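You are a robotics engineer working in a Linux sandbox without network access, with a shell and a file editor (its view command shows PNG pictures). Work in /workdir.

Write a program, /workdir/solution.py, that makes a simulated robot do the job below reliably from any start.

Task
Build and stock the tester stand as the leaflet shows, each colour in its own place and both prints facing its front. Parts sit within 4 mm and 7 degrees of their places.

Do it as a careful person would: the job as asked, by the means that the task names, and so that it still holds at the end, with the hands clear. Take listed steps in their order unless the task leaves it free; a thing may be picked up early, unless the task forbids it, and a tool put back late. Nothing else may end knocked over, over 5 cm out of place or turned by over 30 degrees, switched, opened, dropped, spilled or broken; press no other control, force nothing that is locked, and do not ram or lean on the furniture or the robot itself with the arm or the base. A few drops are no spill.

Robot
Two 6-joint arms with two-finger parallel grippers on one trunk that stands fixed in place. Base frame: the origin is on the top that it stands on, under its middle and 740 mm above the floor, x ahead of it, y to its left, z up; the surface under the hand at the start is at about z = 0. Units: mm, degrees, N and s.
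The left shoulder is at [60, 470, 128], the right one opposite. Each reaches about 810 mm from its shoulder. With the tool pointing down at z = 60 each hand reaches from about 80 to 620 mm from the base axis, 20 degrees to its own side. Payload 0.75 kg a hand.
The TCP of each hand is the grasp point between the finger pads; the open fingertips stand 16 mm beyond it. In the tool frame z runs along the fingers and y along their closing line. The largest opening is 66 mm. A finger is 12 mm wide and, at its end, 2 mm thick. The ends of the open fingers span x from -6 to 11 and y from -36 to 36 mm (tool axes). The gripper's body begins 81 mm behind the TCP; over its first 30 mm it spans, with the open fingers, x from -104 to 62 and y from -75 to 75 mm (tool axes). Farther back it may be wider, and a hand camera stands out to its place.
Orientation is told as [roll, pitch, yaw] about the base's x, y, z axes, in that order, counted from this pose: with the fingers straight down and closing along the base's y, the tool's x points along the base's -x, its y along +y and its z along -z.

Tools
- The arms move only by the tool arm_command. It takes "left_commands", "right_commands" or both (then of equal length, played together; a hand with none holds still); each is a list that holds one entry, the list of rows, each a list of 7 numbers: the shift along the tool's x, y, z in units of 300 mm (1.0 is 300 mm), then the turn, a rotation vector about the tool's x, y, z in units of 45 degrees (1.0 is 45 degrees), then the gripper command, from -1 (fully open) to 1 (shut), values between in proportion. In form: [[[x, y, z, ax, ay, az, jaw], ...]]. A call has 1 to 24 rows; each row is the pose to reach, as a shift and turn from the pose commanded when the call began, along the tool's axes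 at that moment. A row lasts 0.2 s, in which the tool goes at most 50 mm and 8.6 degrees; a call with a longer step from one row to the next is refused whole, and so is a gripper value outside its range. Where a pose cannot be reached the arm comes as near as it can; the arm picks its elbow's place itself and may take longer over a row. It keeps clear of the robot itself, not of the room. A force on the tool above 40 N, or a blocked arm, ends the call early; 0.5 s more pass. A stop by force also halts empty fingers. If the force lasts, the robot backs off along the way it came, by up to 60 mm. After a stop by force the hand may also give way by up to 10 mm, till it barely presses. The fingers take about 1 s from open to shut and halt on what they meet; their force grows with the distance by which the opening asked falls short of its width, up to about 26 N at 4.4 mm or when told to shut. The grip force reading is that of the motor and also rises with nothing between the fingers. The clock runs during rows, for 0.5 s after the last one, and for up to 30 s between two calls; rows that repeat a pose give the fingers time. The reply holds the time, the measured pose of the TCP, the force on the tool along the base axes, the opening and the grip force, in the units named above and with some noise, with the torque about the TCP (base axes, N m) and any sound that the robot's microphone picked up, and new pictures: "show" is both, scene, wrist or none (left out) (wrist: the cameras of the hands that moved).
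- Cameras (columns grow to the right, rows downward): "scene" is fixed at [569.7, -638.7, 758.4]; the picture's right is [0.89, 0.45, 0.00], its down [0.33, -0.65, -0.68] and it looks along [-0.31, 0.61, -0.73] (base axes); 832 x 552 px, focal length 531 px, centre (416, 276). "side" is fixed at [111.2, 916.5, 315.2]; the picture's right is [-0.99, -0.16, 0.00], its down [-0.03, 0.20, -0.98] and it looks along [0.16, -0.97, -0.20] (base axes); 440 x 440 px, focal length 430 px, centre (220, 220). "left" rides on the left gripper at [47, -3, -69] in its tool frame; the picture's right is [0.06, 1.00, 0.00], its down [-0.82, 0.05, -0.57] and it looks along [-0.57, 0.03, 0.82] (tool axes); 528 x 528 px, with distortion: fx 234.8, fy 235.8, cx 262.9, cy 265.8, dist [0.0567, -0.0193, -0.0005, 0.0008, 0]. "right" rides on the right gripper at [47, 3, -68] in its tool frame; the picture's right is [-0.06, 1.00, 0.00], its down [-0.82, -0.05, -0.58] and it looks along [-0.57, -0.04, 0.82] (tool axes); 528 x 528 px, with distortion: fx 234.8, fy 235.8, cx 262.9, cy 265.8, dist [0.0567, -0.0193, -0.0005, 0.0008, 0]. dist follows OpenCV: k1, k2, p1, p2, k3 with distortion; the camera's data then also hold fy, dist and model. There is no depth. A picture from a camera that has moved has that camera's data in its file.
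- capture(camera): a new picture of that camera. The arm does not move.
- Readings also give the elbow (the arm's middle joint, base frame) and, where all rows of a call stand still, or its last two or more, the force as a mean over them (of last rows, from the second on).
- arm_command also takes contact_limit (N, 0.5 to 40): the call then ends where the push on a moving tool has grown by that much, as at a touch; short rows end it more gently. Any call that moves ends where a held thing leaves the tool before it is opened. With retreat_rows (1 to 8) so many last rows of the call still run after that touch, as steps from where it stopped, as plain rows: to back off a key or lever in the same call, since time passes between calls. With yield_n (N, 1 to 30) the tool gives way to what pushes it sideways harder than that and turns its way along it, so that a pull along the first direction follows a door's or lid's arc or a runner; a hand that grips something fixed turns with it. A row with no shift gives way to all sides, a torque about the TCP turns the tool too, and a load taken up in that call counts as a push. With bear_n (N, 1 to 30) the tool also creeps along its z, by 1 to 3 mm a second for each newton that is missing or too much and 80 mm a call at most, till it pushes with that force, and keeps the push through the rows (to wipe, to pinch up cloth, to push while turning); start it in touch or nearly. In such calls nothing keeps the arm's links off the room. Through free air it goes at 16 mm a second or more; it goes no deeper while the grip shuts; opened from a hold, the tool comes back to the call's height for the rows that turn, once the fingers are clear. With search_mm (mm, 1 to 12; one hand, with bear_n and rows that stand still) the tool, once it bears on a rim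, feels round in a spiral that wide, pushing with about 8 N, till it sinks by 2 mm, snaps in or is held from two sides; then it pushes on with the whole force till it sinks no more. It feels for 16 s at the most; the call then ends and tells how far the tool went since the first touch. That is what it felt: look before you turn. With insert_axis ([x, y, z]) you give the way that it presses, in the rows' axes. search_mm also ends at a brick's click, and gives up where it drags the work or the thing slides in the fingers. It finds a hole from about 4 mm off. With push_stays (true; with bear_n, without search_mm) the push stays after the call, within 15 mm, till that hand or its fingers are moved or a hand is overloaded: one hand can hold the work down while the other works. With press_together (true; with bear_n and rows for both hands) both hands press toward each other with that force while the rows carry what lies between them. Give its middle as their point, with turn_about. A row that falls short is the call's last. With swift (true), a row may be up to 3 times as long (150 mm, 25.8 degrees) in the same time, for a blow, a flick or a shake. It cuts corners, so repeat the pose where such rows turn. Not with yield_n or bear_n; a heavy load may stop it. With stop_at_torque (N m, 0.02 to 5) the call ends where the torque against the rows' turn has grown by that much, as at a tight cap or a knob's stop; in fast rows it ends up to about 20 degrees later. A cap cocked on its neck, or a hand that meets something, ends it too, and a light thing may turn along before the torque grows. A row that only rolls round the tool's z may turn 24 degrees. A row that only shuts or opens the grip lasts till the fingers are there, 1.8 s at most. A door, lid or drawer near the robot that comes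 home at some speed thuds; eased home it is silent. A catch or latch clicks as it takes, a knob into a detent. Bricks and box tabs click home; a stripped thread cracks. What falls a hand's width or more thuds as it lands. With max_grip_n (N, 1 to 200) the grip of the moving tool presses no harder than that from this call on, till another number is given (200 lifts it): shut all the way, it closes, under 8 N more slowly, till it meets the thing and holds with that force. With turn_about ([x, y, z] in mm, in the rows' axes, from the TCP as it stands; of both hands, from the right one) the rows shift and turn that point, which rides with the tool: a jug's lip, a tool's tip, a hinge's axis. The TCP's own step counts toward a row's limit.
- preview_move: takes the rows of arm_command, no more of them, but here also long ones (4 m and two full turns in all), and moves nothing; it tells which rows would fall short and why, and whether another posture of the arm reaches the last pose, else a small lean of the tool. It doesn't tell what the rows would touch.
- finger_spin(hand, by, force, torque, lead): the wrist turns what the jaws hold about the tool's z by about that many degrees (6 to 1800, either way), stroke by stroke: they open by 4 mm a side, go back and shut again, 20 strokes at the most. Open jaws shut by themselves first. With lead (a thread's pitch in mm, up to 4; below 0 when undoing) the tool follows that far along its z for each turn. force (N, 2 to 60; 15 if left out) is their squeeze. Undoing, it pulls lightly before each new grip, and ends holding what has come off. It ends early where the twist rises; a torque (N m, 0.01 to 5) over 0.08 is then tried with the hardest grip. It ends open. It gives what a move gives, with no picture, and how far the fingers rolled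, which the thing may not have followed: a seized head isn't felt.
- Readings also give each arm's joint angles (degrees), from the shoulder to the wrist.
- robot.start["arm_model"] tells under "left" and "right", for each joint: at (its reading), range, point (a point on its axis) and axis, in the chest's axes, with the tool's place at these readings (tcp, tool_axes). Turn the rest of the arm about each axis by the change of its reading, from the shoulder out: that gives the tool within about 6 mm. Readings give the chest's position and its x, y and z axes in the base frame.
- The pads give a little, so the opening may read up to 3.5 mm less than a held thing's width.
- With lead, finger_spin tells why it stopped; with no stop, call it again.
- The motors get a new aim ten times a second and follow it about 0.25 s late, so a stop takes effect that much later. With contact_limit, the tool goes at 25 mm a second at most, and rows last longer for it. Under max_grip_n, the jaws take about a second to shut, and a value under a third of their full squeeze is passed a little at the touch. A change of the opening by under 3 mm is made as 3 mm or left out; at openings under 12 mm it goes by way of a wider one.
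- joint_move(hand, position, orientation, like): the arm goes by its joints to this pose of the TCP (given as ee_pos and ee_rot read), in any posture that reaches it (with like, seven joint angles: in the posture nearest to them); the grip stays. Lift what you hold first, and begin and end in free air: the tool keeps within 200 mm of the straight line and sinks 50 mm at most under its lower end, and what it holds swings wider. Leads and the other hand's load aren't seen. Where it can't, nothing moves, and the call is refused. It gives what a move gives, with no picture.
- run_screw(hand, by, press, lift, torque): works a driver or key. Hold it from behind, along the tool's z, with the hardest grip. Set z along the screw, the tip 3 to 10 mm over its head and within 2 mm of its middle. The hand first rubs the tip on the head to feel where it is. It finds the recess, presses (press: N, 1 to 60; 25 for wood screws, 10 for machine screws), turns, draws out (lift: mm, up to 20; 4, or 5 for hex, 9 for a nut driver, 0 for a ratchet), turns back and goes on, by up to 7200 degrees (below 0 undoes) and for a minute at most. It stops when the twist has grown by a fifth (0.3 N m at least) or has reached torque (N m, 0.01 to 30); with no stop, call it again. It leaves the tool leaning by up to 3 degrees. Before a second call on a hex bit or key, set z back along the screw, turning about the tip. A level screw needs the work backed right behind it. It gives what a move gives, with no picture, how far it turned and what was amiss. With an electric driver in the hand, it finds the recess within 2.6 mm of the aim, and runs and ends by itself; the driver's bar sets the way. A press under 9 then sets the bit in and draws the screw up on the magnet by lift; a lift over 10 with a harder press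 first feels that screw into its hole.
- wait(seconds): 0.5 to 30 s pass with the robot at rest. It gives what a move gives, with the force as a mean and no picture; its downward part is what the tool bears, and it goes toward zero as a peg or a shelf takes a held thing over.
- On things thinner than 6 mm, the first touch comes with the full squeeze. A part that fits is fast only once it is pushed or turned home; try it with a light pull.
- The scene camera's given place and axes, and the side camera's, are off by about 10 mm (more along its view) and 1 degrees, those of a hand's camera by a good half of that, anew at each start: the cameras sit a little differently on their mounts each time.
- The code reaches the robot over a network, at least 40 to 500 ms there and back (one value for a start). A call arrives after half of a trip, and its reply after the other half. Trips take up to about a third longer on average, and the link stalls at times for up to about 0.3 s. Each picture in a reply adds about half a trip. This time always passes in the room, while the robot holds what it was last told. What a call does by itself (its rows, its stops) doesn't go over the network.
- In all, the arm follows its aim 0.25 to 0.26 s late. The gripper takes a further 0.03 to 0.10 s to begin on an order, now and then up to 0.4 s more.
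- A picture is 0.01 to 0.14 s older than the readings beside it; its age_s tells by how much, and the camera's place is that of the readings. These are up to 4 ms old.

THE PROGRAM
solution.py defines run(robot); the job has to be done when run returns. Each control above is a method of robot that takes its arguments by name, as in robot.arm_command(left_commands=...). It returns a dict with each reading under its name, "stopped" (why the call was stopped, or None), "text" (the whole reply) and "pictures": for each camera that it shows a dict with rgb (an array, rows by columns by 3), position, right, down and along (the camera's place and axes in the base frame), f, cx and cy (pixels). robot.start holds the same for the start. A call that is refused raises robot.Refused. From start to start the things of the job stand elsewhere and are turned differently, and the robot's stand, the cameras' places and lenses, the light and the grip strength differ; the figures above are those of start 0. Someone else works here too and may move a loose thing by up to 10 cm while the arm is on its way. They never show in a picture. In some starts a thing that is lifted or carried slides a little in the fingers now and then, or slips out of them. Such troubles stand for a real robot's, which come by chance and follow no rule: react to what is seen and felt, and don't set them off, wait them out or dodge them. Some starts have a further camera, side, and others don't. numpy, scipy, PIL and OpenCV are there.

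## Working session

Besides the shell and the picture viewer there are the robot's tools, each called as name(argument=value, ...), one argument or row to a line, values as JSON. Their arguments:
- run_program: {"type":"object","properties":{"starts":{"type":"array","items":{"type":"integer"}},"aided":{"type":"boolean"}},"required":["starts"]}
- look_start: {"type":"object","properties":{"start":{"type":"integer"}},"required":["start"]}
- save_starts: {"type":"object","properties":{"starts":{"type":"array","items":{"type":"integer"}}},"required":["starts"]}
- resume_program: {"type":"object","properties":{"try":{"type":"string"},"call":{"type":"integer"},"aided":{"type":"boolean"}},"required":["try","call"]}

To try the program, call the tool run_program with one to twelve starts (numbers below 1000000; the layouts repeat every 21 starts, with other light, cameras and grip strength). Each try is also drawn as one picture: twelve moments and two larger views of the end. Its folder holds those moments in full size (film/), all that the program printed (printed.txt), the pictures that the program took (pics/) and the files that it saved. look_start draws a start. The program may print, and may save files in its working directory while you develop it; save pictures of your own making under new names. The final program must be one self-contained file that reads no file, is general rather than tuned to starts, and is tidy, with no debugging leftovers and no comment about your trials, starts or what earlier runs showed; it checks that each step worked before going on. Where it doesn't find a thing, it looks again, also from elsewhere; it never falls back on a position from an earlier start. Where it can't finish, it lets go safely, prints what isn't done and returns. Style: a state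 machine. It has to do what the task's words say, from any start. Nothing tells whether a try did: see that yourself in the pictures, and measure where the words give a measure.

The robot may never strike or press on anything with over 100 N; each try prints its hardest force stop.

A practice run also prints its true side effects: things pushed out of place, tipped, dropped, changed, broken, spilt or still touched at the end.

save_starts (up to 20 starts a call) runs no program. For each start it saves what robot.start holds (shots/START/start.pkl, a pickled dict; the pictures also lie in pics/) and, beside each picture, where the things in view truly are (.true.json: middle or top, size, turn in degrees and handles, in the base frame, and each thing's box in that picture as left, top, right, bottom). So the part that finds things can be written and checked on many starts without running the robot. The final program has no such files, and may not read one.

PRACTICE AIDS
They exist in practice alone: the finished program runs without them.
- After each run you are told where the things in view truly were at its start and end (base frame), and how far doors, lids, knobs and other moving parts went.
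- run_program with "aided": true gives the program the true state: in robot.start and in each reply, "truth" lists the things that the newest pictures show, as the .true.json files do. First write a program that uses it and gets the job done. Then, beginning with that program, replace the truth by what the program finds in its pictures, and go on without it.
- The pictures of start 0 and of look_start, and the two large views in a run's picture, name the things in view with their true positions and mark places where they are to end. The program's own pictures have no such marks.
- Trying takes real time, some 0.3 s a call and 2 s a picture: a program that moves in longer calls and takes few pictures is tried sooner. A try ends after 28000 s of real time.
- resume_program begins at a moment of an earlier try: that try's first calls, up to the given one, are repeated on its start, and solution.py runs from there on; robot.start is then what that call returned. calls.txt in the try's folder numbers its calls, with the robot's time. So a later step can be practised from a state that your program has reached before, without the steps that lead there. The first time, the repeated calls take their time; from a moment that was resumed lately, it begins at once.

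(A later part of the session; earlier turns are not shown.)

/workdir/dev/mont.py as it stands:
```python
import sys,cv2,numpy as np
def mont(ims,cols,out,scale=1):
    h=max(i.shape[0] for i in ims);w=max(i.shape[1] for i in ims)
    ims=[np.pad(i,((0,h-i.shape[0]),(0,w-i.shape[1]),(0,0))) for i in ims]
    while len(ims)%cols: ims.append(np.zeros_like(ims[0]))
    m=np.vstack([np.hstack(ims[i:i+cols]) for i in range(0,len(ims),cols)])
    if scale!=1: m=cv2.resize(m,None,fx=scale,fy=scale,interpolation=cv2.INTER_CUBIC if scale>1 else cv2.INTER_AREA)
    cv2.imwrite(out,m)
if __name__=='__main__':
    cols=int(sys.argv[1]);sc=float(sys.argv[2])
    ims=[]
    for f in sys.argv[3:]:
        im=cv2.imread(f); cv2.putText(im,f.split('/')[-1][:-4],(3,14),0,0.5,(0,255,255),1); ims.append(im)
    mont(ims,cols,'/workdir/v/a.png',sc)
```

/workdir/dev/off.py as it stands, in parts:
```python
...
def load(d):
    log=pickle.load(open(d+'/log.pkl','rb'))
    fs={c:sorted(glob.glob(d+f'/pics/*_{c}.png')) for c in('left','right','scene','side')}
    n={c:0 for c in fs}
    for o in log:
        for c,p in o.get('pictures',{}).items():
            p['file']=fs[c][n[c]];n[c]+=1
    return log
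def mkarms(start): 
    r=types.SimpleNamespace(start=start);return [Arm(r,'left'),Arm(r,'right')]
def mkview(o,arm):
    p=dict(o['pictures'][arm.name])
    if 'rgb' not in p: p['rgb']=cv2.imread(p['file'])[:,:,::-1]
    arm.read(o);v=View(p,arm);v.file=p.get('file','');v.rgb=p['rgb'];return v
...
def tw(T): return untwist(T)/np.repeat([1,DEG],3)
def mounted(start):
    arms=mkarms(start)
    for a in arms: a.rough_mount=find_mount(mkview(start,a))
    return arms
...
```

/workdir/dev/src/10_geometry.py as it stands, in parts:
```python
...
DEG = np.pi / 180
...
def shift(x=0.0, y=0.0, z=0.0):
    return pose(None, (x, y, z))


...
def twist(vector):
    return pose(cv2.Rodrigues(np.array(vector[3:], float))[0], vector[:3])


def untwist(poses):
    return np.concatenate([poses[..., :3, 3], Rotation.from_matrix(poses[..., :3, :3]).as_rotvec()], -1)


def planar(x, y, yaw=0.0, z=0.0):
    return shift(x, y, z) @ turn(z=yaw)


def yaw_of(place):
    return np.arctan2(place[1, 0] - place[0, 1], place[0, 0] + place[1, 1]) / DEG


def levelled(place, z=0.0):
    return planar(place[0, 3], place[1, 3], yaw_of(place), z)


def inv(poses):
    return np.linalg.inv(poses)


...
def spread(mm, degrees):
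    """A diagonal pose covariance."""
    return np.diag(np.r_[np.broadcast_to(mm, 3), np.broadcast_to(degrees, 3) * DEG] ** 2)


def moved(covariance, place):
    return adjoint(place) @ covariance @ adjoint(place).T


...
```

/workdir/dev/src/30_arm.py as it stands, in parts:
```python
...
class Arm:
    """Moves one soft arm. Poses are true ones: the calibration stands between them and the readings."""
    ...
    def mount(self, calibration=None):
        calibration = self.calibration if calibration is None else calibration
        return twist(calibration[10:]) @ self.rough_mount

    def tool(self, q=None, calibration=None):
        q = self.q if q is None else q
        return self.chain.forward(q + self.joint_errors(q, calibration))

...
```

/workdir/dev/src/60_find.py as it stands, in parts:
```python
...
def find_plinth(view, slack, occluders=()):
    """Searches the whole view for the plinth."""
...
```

```bash
cd /workdir; cat > dev/t_cal3.py <<'E'
from off import *
import off,os
if not os.path.exists('/tmp/sight.pkl'):
    D={}
    for d in sorted(glob.glob('runs/011_*'))+['runs/010_start17']:
        log=load(d);arms=mounted(log[0]);S=[]
        for i,o in enumerate(log):
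            for k,a in enumerate(arms):
                if o['tag'] in('cal',) and a.name in o['pictures']:
                    v=mkview(o,a);m=find_plinth(v,(8,4))
                    if m: S.append((k,v.q,inv(v.camera)@m.place,m.covariance,i,levelled(m.place)))
                    else: print('miss',v.file)
        D[d]=S,[a.rough_mount for a in arms]
    pickle.dump(D,open('/tmp/sight.pkl','wb'))
D=pickle.load(open('/tmp/sight.pkl','rb'))
EX={'none':[],'base':[0,1,2],'basetilt':[3,4],'base5':[0,1,2,3,4],'links':[5,6,7],'gain':[8,9,10,11,12,13],'all':list(range(14))}
SP=np.array([4,4,4,.01,.01,2,2,2,.01,.01,.01,.01,.01,.01])
for d,(S,M) in D.items():
    log=load(d);arms=mkarms(log[0]);out=''
    tr=[t for o in log for t in o.get('truth',[]) if t['name']=='tester plinth'][0];W=planar(*tr['centre'][:2],tr['yaw'])
    for a,m in zip(arms,M): a.rough_mount=m
    base=[(a.chain.upper.copy(),a.chain.forearm,a.chain.hand) for a in arms]
    for nm,idx in EX.items():
        n=16+len(idx)
        def res(x):
            r=[]
            for k,a in enumerate(arms):
                s=[t for t in S if t[0]==k]
                if not s: continue
                c=x[k*n:k*n+16]*Arm.CALIBRATION_SPREAD;e=np.zeros(14);e[idx]=x[k*n+16:k*n+n];e*=SP
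                u,f,h=base[k];a.chain.upper=u*(1+e[5]/300);a.chain.forearm=f+e[6];a.chain.hand=h+e[7]
                q=np.array([t[1] for t in s]);seen=np.array([t[2] for t in s])
                B=shift(*a.chain.shoulder)@twist(np.r_[e[:5],0])@shift(*-a.chain.shoulder)
                cam=B@a.tool(q*(1+e[8:]),c)@a.mount(c)
                wh=inv(np.linalg.cholesky([t[3]+moved(spread(.25,.05),inv(t[2])) for t in s]))
                r.append((wh@untwist(inv(cam@seen)@planar(*x[-3:]))[...,None]).ravel())
            return np.r_[np.concatenate(r),x[:-3]]
        s=least_squares(res,np.r_[np.zeros(2*n),S[0][5][:2,3],yaw_of(S[0][5])],method='lm')
        out+=f' {nm} {2*s.cost:.0f}'
        if nm in('none','base5'): out+=str(tw(inv(W)@planar(*s.x[-3:]))[[0,1,5]].round(1))
        if nm=='base5': ex=[(s.x[k*n+16:k*n+n]*SP[idx]/[1,1,1,DEG,DEG]).round(1) for k in(0,1)]
    print(d[5:],len(S),out,*ex)
E
python3 dev/t_cal3.py
```

```text
miss runs/011_start11/pics/023_left.png
miss runs/011_start14/pics/033_right.png
miss runs/011_start14/pics/035_right.png
miss runs/011_start14/pics/038_right.png
miss runs/011_start14/pics/045_right.png
miss runs/011_start14/pics/048_right.png
miss runs/011_start14/pics/054_right.png
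miss runs/011_start14/pics/056_right.png
miss runs/011_start14/pics/059_right.png
miss runs/011_start14/pics/062_right.png
miss runs/011_start14/pics/064_right.png
miss runs/011_start15/pics/021_left.png
miss runs/011_start15/pics/037_right.png
miss runs/011_start4/pics/033_right.png
miss runs/011_start4/pics/035_right.png
miss runs/011_start4/pics/038_right.png
miss runs/011_start4/pics/041_right.png
miss runs/011_start4/pics/043_right.png
miss runs/011_start5/pics/050_right.png
miss runs/011_start8/pics/041_right.png
miss runs/010_start17/pics/022_left.png
miss runs/010_start17/pics/044_right.png
miss runs/010_start17/pics/053_right.png
miss runs/010_start17/pics/055_right.png
miss runs/010_start17/pics/058_right.png
011_start0 18  none 151[ 1.6 -4.2  0.9] base 88 basetilt 121 base5 74[ 3.3 -2.9  1. ] links 107 gain 130 all 63 [ 0.7  2.1  1.6 -0.3  0. ] [-0.7 -2.1 -2.8  0.3  0.1]
011_start1 18  none 97[ 0.9  0.2 -0. ] base 66 basetilt 43 base5 25[0.7 0.  0.1] links 85 gain 91 all 22 [ 0.1 -0.  -1.6 -0.1  0.3] [-0.1  0.  -2.4  0.   0.4]
011_start11 17  none 65[ 1.4 -1.4  0. ] base 40 basetilt 62 base5 37[ 0.2 -2.  -0.1] links 47 gain 59 all 33 [ 0.2  1.9  0.2 -0.2 -0.1] [-0.2 -1.9 -1.2 -0.1 -0.1]
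011_start14 11  none 83[ 3.4 -1.7  0. ] base 73 basetilt 60 base5 51[1.  0.3 0.4] links 71 gain 62 all 41 [ 0.4 -2.8  0.4  0.1 -0.3] [-0.4  2.8  1.7 -0.1  0.2]
011_start15 16  none 60[-0.5  3.5  0.2] base 51 basetilt 59 base5 51[-0.9  3.1  0.3] links 57 gain 48 all 42 [-0.4  0.7 -0.  -0.  -0. ] [ 0.4 -0.7  1.9  0.1  0. ]
011_start4 9  none 60[-6.7 10.6 -1.3] base 54 basetilt 34 base5 32[-7.2 10.7 -1.3] links 53 gain 44 all 24 [-0.   0.   1.3 -0.3 -0.4] [0. 0. 0. 0. 0.]
011_start5 17  none 192[ 2.3 -2.  -1. ] base 154 basetilt 115 base5 103[ 2.4 -2.5 -0.7] links 158 gain 157 all 88 [-0.9  1.6  0.8 -0.4 -0.1] [ 0.9 -1.6 -0.1 -0.   0.5]
011_start8 17  none 41[2.3 4.1 0.7] base 39 basetilt 38 base5 35[2.2 3.7 0.6] links 39 gain 35 all 28 [ 0.5 -0.2 -1.1 -0.2 -0.1] [-0.5  0.2 -0.7  0.1 -0.2]
010_start17 13  none 73[ 4.7 -5.7 -0.1] base 72 basetilt 34 base5 34[ 5.  -5.2 -0.2] links 70 gain 64 all 28 [ 1.  -0.   0.2 -0.5  0.3] [-1.   0.   0.  -0.4  0.3]
```

```bash
cd /workdir && ls -la dev dev/src runs && wc -l dev/src/*
```

```text
dev:
total 96
drwxr-xr-x 3 agent agent 4096 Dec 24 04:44 .
drwxr-xr-x 9 agent agent 4096 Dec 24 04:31 ..
-rwxr-xr-x 1 agent agent  276 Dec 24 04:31 build.sh
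-rw-r--r-- 1 agent agent 1367 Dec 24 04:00 cal1.py
-rw-r--r-- 1 agent agent 1625 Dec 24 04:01 cal2.py
-rw-r--r-- 1 agent agent 1471 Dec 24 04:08 cal3.py
-rw-r--r-- 1 agent agent 2429 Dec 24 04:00 ef.py
-rw-r--r-- 1 agent agent 1346 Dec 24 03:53 exp1.py
-rw-r--r-- 1 agent agent 2194 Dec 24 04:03 exp2.py
-rw-r--r-- 1 agent agent 1330 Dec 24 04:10 exp3.py
-rw-r--r-- 1 agent agent 1227 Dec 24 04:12 exp4.py
-rw-r--r-- 1 agent agent 2930 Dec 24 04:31 exp5.py
-rw-r--r-- 1 agent agent  868 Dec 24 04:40 exp6.py
-rw-r--r-- 1 agent agent 1297 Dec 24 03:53 exp_head.py
-rw-r--r-- 1 agent agent 1580 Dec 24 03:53 kin.py
-rw-r--r-- 1 agent agent  959 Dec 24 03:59 ld.py
-rw-r--r-- 1 agent agent  734 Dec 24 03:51 mont.py
-rw-r--r-- 1 agent agent 3527 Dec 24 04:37 off.py
-rw-r--r-- 1 agent agent 1301 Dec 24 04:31 rec.py
drwxr-xr-x 2 agent agent 4096 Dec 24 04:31 src
-rw-r--r-- 1 agent agent 1316 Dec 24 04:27 t_cal.py
-rw-r--r-- 1 agent agent  674 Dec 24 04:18 t_cal2.py
-rw-r--r-- 1 agent agent 2393 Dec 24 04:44 t_cal3.py
-rw-r--r-- 1 agent agent 2754 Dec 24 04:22 t_fing.py

dev/src:
total 80
drwxr-xr-x 2 agent agent  4096 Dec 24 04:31 .
drwxr-xr-x 3 agent agent  4096 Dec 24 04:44 ..
-rw-r--r-- 1 agent agent  4280 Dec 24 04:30 10_geometry.py
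-rw-r--r-- 1 agent agent  4309 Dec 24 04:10 20_chain.py
-rw-r--r-- 1 agent agent  7413 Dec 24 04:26 30_arm.py
-rw-r--r-- 1 agent agent 12906 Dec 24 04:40 40_view.py
-rw-r--r-- 1 agent agent  6174 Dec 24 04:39 45_room.py
-rw-r--r-- 1 agent agent  7666 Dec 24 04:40 50_parts.py
-rw-r--r-- 1 agent agent  4955 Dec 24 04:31 60_find.py
-rw-r--r-- 1 agent agent  5001 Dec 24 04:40 70_cell.py

runs:
total 76
drwxr-xr-x 19 agent agent 4096 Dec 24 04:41 .
drwxr-xr-x  9 agent agent 4096 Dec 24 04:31 ..
drwxr-xr-x  4 agent agent 4096 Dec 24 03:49 003_start13
drwxr-xr-x  4 agent agent 4096 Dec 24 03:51 004_start13
drwxr-xr-x  4 agent agent 4096 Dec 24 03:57 005_start13
drwxr-xr-x  4 agent agent 4096 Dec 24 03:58 005_start17
drwxr-xr-x  4 agent agent 4096 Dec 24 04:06 006_start34
drwxr-xr-x  4 agent agent 4096 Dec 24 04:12 007_start13
drwxr-xr-x  4 agent agent 4096 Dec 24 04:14 008_start13
drwxr-xr-x  4 agent agent 4096 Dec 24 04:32 009_start17
drwxr-xr-x  4 agent agent 4096 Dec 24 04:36 010_start17
drwxr-xr-x  4 agent agent 4096 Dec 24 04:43 011_start0
drwxr-xr-x  4 agent agent 4096 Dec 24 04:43 011_start1
drwxr-xr-x  4 agent agent 4096 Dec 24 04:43 011_start11
drwxr-xr-x  4 agent agent 4096 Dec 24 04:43 011_start14
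drwxr-xr-x  4 agent agent 4096 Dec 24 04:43 011_start15
drwxr-xr-x  4 agent agent 4096 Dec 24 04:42 011_start4
drwxr-xr-x  4 agent agent 4096 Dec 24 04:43 011_start5
drwxr-xr-x  4 agent agent 4096 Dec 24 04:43 011_start8
  140 dev/src/10_geometry.py
   77 dev/src/20_chain.py
  147 dev/src/30_arm.py
  240 dev/src/40_view.py
  122 dev/src/45_room.py
  185 dev/src/50_parts.py
   94 dev/src/60_find.py
  108 dev/src/70_cell.py
 1113 total
```

```bash
cd /workdir && cat dev/src/10_geometry.py dev/src/20_chain.py dev/src/30_arm.py
```

```text
import functools
import itertools

import cv2
import numpy as np
from scipy.optimize import least_squares, linear_sum_assignment
from scipy.spatial.transform import Rotation

DEG = np.pi / 180
UP = np.array([0.0, 0.0, 1.0])
TOOL_DOWN = np.diag([-1.0, 1.0, -1.0])


class Setback(Exception):
    """A step did not work out; the state machine decides how to go on."""


# ---------------------------------------------------------------- geometry

def pose(rotation=None, position=(0, 0, 0)):
    result = np.eye(4)
    if rotation is not None:
        result[:3, :3] = rotation
    result[:3, 3] = position
    return result


def shift(x=0.0, y=0.0, z=0.0):
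    return pose(None, (x, y, z))


def turn(x=0.0, y=0.0, z=0.0):
    """The pose of a rotation vector in degrees."""
    return twist(np.array([0, 0, 0, x * DEG, y * DEG, z * DEG]))


def twist(vector):
    return pose(cv2.Rodrigues(np.array(vector[3:], float))[0], vector[:3])


def untwist(poses):
    return np.concatenate([poses[..., :3, 3], Rotation.from_matrix(poses[..., :3, :3]).as_rotvec()], -1)


def planar(x, y, yaw=0.0, z=0.0):
    return shift(x, y, z) @ turn(z=yaw)


def yaw_of(place):
    return np.arctan2(place[1, 0] - place[0, 1], place[0, 0] + place[1, 1]) / DEG


def levelled(place, z=0.0):
    return planar(place[0, 3], place[1, 3], yaw_of(place), z)


def inv(poses):
    return np.linalg.inv(poses)


def apply(place, points):
    return np.asarray(points, float) @ place[:3, :3].T + place[:3, 3]


def norm(vectors):
    return np.linalg.norm(vectors, axis=-1)


def cross_matrix(v):
    return np.array([[0, -v[2], v[1]], [v[2], 0, -v[0]], [-v[1], v[0], 0]])


def adjoint(place):
    """Carries a small twist from the frame of `place` to its parent frame."""
    result = np.kron(np.eye(2), place[:3, :3])
    result[:3, 3:] = cross_matrix(place[:3, 3]) @ place[:3, :3]
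    return result


def spread(mm, degrees):
    """A diagonal pose covariance."""
    return np.diag(np.r_[np.broadcast_to(mm, 3), np.broadcast_to(degrees, 3) * DEG] ** 2)


def moved(covariance, place):
    return adjoint(place) @ covariance @ adjoint(place).T


def axis_turns(axis, angles):
    i, j = (axis + 1) % 3, (axis + 2) % 3
    result = np.zeros(np.shape(angles) + (3, 3))
    result[..., axis, axis] = 1
    result[..., i, i] = result[..., j, j] = np.cos(angles)
    result[..., j, i] = np.sin(angles)
    result[..., i, j] = -np.sin(angles)
    return result


class Solid:
    """A box, or an upright cylinder, given by its centre pose and half sizes."""

    def __init__(self, place, half, is_round=False):
        self.place, self.half, self.is_round = place, np.array(half, float), is_round

    def at(self, place):
        return Solid(place @ self.place, self.half, self.is_round)

    def local(self, points):
        return (points - self.place[:3, 3]) @ self.place[:3, :3]

    def distance(self, points):
        local = self.local(points)
        if self.is_round:
            excess = np.stack([norm(local[..., :2]) - self.half[0], abs(local[..., 2]) - self.half[2]], -1)
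        else:
            excess = abs(local) - self.half
        return norm(np.maximum(excess, 0)) + np.minimum(excess.max(-1), 0)

    def hides(self, eye, points, grow=0.0):
        """Which of the points the solid hides from the eye."""
        start = self.local(eye)
        way = self.local(points) - start
        way = np.where(abs(way) < 1e-9, 1e-9, way)
        a, b = (-self.half - grow - start) / way, (self.half + grow - start) / way
        enter, leave = np.minimum(a, b).max(-1), np.maximum(a, b).min(-1)
        return (enter < leave) & (enter < 1) & (leave > 0)

    def surface(self, step):
        """Points all over the solid's surface."""
        axes = [np.linspace(-h, h, int(np.ceil(2 * h / step)) + 1) for h in self.half]
        points = np.stack(np.meshgrid(*axes), -1).reshape(-1, 3)
        points = points[np.isclose(abs(points), self.half).any(1)]
        if self.is_round:
            points[:, :2] *= np.minimum(1, self.half[0] / (norm(points[:, :2]) + 1e-9))[:, None]
        return apply(self.place, points)


def block(width, depth, bottom, top, x=0.0, y=0.0, is_round=False):
    return Solid(shift(x, y, (bottom + top) / 2), (width / 2, depth / 2, (top - bottom) / 2), is_round)


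# ---------------------------------------------------------------- kinematics

class Chain:
    """An arm with a waist, two pitching joints and a spherical wrist. Angles are in radians."""

    JOINTS = [0, 1, 3, 4, 5, 6]
    WRIST_TO_TOOL = np.array([[0.0, 0, 1], [0, 1, 0], [-1, 0, 0]])

    def __init__(self, model, chest):
        points = np.array(model["point"])[self.JOINTS] + chest
        side = np.sign(model["axis"][0][2])
        self.signs = np.array([side, 1, 1, side, 1, side])
        self.limits = np.sort(np.array(model["range"])[self.JOINTS] * self.signs[:, None] * DEG)
        at = self.angles(model["at"])
        self.shoulder = points[1]
        self.upper = (axis_turns(2, at[0]) @ axis_turns(1, at[1])).T @ (points[2] - points[1]) * [1, 0, 1]
        self.forearm = norm(points[4] - points[2])
        self.hand = norm(np.array(model["tcp"]) + chest - points[4])
        self.reach = norm(self.upper) + self.forearm

    def angles(self, reading):
        return np.array(reading)[self.JOINTS] * self.signs * DEG

    def frames(self, q):
        """The joints' axes, a point on each, and the tool's pose."""
        q = np.asarray(q)
        waist = axis_turns(2, q[..., 0])
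        forearm = waist @ axis_turns(1, q[..., 1] + q[..., 2] - np.pi / 2)
        rolled = forearm @ axis_turns(0, q[..., 3])
        hand = rolled @ axis_turns(1, q[..., 4])
        elbow = self.shoulder + waist @ axis_turns(1, q[..., 1]) @ self.upper
        wrist = elbow + forearm[..., 0] * self.forearm
        tool = np.tile(np.eye(4), q.shape[:-1] + (1, 1))
        tool[..., :3, :3] = hand @ axis_turns(0, q[..., 5]) @ self.WRIST_TO_TOOL
        tool[..., :3, 3] = wrist + hand[..., 0] * self.hand
        axes = np.stack([waist[..., 2], waist[..., 1], waist[..., 1], forearm[..., 0], rolled[..., 1], hand[..., 0]], -2)
        shoulder = np.broadcast_to(self.shoulder, elbow.shape)
        return axes, np.stack([shoulder, shoulder, elbow, wrist, wrist, wrist], -2), tool

    def forward(self, q):
        return self.frames(q)[2]

    def jacobian(self, q, point):
        """How a point that rides with the tool moves, and how the tool turns, with each joint."""
        axes, origins, _ = self.frames(q)
        return np.vstack([np.cross(axes, point - origins).T, axes.T])

    def load(self, q):
        """The torque of the arm's own weight at each joint, in relative units."""
        axes, origins, tool = self.frames(q)
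        elbow, wrist = origins[..., 2, :], origins[..., 4, :]
        masses = ((0.3, (self.shoulder + elbow) / 2, 2), (0.3, (elbow + wrist) / 2, 3),
                  (0.4, (wrist + tool[..., :3, 3]) / 2, 5))
        return sum(mass * (np.arange(6) < joints) * (axes * np.cross(centre[..., None, :] - origins, -UP)).sum(-1)
                   for mass, centre, joints in masses) / 300

    def inverse(self, tool):
        """The elbow-up joint angles for tool poses; the arm is stretched toward a pose out of reach."""
        way = tool[..., :3, 3] - tool[..., :3, 2] * self.hand - self.shoulder
        upper, lean = norm(self.upper), np.arctan2(self.upper[0], self.upper[2])
        distance = np.clip(norm(way), 20, self.reach - 1e-6)
        waist = np.arctan2(way[..., 1], way[..., 0])
        inner = np.arccos(np.clip((upper ** 2 + distance ** 2 - self.forearm ** 2) / (2 * upper * distance), -1, 1))
        shoulder = np.arctan2(norm(way[..., :2]), way[..., 2]) - inner - lean
        elbow = np.arccos((distance ** 2 - upper ** 2 - self.forearm ** 2) / (2 * upper * self.forearm)) + lean
        forearm = axis_turns(2, waist) @ axis_turns(1, shoulder + elbow - np.pi / 2)
        rest = np.swapaxes(forearm, -1, -2) @ tool[..., :3, :3] @ self.WRIST_TO_TOOL.T
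        return np.stack([waist, shoulder, elbow, np.arctan2(rest[..., 1, 0], -rest[..., 2, 0]),
                         np.arccos(np.clip(rest[..., 0, 0], -1, 1)), np.arctan2(rest[..., 0, 1], rest[..., 0, 2])], -1)

    def workable(self, q):
        """Whether the angles keep clear of the joints' ends and of the singular postures."""
        low = np.maximum(self.limits[:, 0] + 6 * DEG, np.array([-150, -90, 23, -110, 14, -180]) * DEG)
        high = np.minimum(self.limits[:, 1] - 6 * DEG, np.array([150, 90, 165, 110, 180, 180]) * DEG)
        return ((q > low) & (q < high)).all(-1)


# ---------------------------------------------------------------- one arm

class Arm:
    """Moves one soft arm. Poses are true ones: the calibration stands between them and the readings."""

    OPEN = 66.0
    FRICTION = np.array([0.15, 0.70, 0.25, 0.12, 0.22, 0.15]) * DEG
    CALIBRATION_SPREAD = np.r_[np.array([1.5, 2, 2, 3, 3, 3]) * DEG, np.array([1, 1, 1, 1]) * DEG,
                               0.4, 0.3, 0.6, np.full(3, 0.4 * DEG)]

    def __init__(self, robot, name):
        self.robot, self.name = robot, name
        start = robot.start
        self.chain = Chain(start["arm_model"][name], np.round(start["chest position"]))
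        self.calibration = np.zeros(len(self.CALIBRATION_SPREAD))
        self.rough_mount = inv(self._read_pose(start)) @ camera_pose(start["pictures"][name])
        self.read(start)
        self.aim = self.q.copy()
        self.bias = np.zeros(6)
        self.opening = self.OPEN
        self.held = None

    def _read_pose(self, reply):
        rotation = Rotation.from_euler("xyz", reply[self.name + "_ee_rot"], degrees=True).as_matrix()
        return pose(rotation @ TOOL_DOWN, reply[self.name + "_ee_pos"])

    def read(self, reply):
        """Takes over a reply's readings; the joint angles are refined with the finer tool pose."""
        q = self.chain.angles(reply[self.name + "_joint angles"])
        tool, told = self.chain.forward(q), self._read_pose(reply)
        error = np.r_[told[:3, 3] - tool[:3, 3], untwist(told @ inv(tool))[3:]]
        weights = 1 / np.array([0.15] * 3 + [0.04 * DEG] * 3)
        system = np.vstack([self.chain.jacobian(q, tool[:3, 3]) * weights[:, None], np.eye(6) / (0.04 * DEG)])
        self.q = q + np.linalg.lstsq(system, np.r_[error * weights, np.zeros(6)], rcond=None)[0]
        self.reply = reply
        self.gap = reply[self.name + "_finger_gap"]
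        self.force = np.array(reply[self.name + "_contact_force"])

    def joint_errors(self, q, calibration=None):
        calibration = self.calibration if calibration is None else calibration
        return calibration[:6] + np.r_[0, calibration[6:10], 0] * self.chain.load(q)

    def mount(self, calibration=None):
        calibration = self.calibration if calibration is None else calibration
        return twist(calibration[10:]) @ self.rough_mount

    def tool(self, q=None, calibration=None):
        q = self.q if q is None else q
        return self.chain.forward(q + self.joint_errors(q, calibration))

    def joints(self, tool):
        """The readings at which the tool truly has these poses."""
        true = self.chain.inverse(tool)
        return true - self.joint_errors(true - self.joint_errors(true))

    def reaches(self, tool):
        true = self.chain.inverse(tool)
        return self.chain.workable(true) & self.chain.workable(true - self.joint_errors(true))

    def play(self, aims, **options):
        """Sends one row for each set of joint aims. Returns why the arm was stopped, or None."""
        jaw = float(np.clip(1 - 2 * self.opening / self.OPEN, -1, 1))
        for first in range(0, len(aims), 24):
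            part = np.array(aims[first:first + 24])
            steps = untwist(inv(self.chain.forward(self.aim)) @ self.chain.forward(part))
            rows = [(step / np.repeat([300, 45 * DEG], 3)).tolist() + [jaw] for step in steps]
            reply = self.robot.arm_command(**{self.name + "_commands": [rows]}, **options)
            self.read(reply)
            self.aim = part[-1]
            if reply["stopped"]:
                self.aim = self.q + self.bias
                return reply["stopped"]
        return None

    def _rows_between(self, start, end, speed):
        """Joint aims from start to end, no farther apart than a row allows."""
        poses = self.chain.forward(np.linspace(start, end, 9))
        steps = untwist(inv(poses[:-1]) @ poses[1:])
        count = 8 * max(norm(steps[:, :3]).max() / speed, norm(steps[:, 3:]).max() / (7.5 * DEG))
        return list(np.linspace(start, end, int(count) + 2)[1:])

    def follow(self, path, speed=35.0, rest=1, **options):
        """Runs through joint waypoints, leading each joint by its friction."""
        aims, last, heading = [self.aim], self.q, np.zeros(6)
        for waypoint in path:
            heading = np.where(abs(waypoint - last) > 0.05 * DEG, np.sign(waypoint - last), heading)
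            aims += self._rows_between(aims[-1], waypoint + self.bias + heading * self.FRICTION, speed)
            last = waypoint
        return self.play(aims[1:] + aims[-1:] * rest, **options)

    def learn_bias(self, before, rate=0.7):
        """After a move in free air, learns how far the aims lead the joints apart from the friction."""
        travel = self.q - before
        lead = self.aim - self.q
        moved_joints = abs(travel) > 0.12 * DEG
        self.bias += moved_joints * rate * (lead - np.sign(travel) * self.FRICTION - self.bias)
        self.bias = np.clip(self.bias, lead - 1.3 * self.FRICTION, lead + 1.3 * self.FRICTION)

    def error(self, goal, point):
        """How far a point of the tool frame, and the tool's turn, are from the goal."""
        tool = self.tool()
        return np.r_[apply(goal, point) - apply(tool, point), untwist(goal @ inv(tool))[3:]]

    def settle(self, goal, point=(0, 0, 0), across=0.5, height=1.5, angle=0.5, rounds=12):
        """Nudges the joints till the point and the tool's turn are within the tolerances of the goal."""
        tolerance = np.array([across, across, height] + [angle * DEG] * 3)
        for _ in range(rounds):
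            error = self.error(goal, point) / tolerance
            if max(norm(error[:2]), abs(error[2]), norm(error[3:])) < 1:
                return True
            system = self.chain.jacobian(self.q + self.joint_errors(self.q), apply(self.tool(), point))
            step = sparse_step(system / tolerance[:, None], error, self.FRICTION)
            lead = self.aim - self.q - self.bias
            pushing = np.sign(step) * np.maximum(self.FRICTION, lead * np.sign(step))
            resting = np.clip(lead, -0.6 * self.FRICTION, 0.6 * self.FRICTION)
            before = self.q
            aim = self.q + self.bias + np.where(step == 0, resting, step + pushing)
            if self.play(self._rows_between(self.aim, aim, 15.0) + [aim]):
                raise Setback("the %s arm met something" % self.name)
            self.learn_bias(before)
        return False

    def set_opening(self, opening, rows=5):
        self.opening = opening
        self.play([self.aim] * rows)

    def look(self):
        """Lets the arm come to rest and takes a picture with its camera."""
        self.play([self.aim] * 3, show="wrist")
        return View(self.reply["pictures"][self.name], self)


def sparse_step(system, error, effort):
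    """The joint step that best removes the error while it moves as few sticky joints as it can."""
    best, least = None, np.inf
    for chosen in itertools.product((False, True), repeat=6):
        chosen = np.array(chosen)
        if chosen.any():
            step = np.zeros(6)
            step[chosen] = np.linalg.lstsq(system[:, chosen], error, rcond=None)[0]
            scatter = (system[:, chosen] * (0.2 * effort[chosen] + 0.02 * DEG)) ** 2
            cost = ((system @ step - error) ** 2).sum() + 0.3 * scatter.sum()
            if cost < least:
                best, least = step, cost
    return best
```

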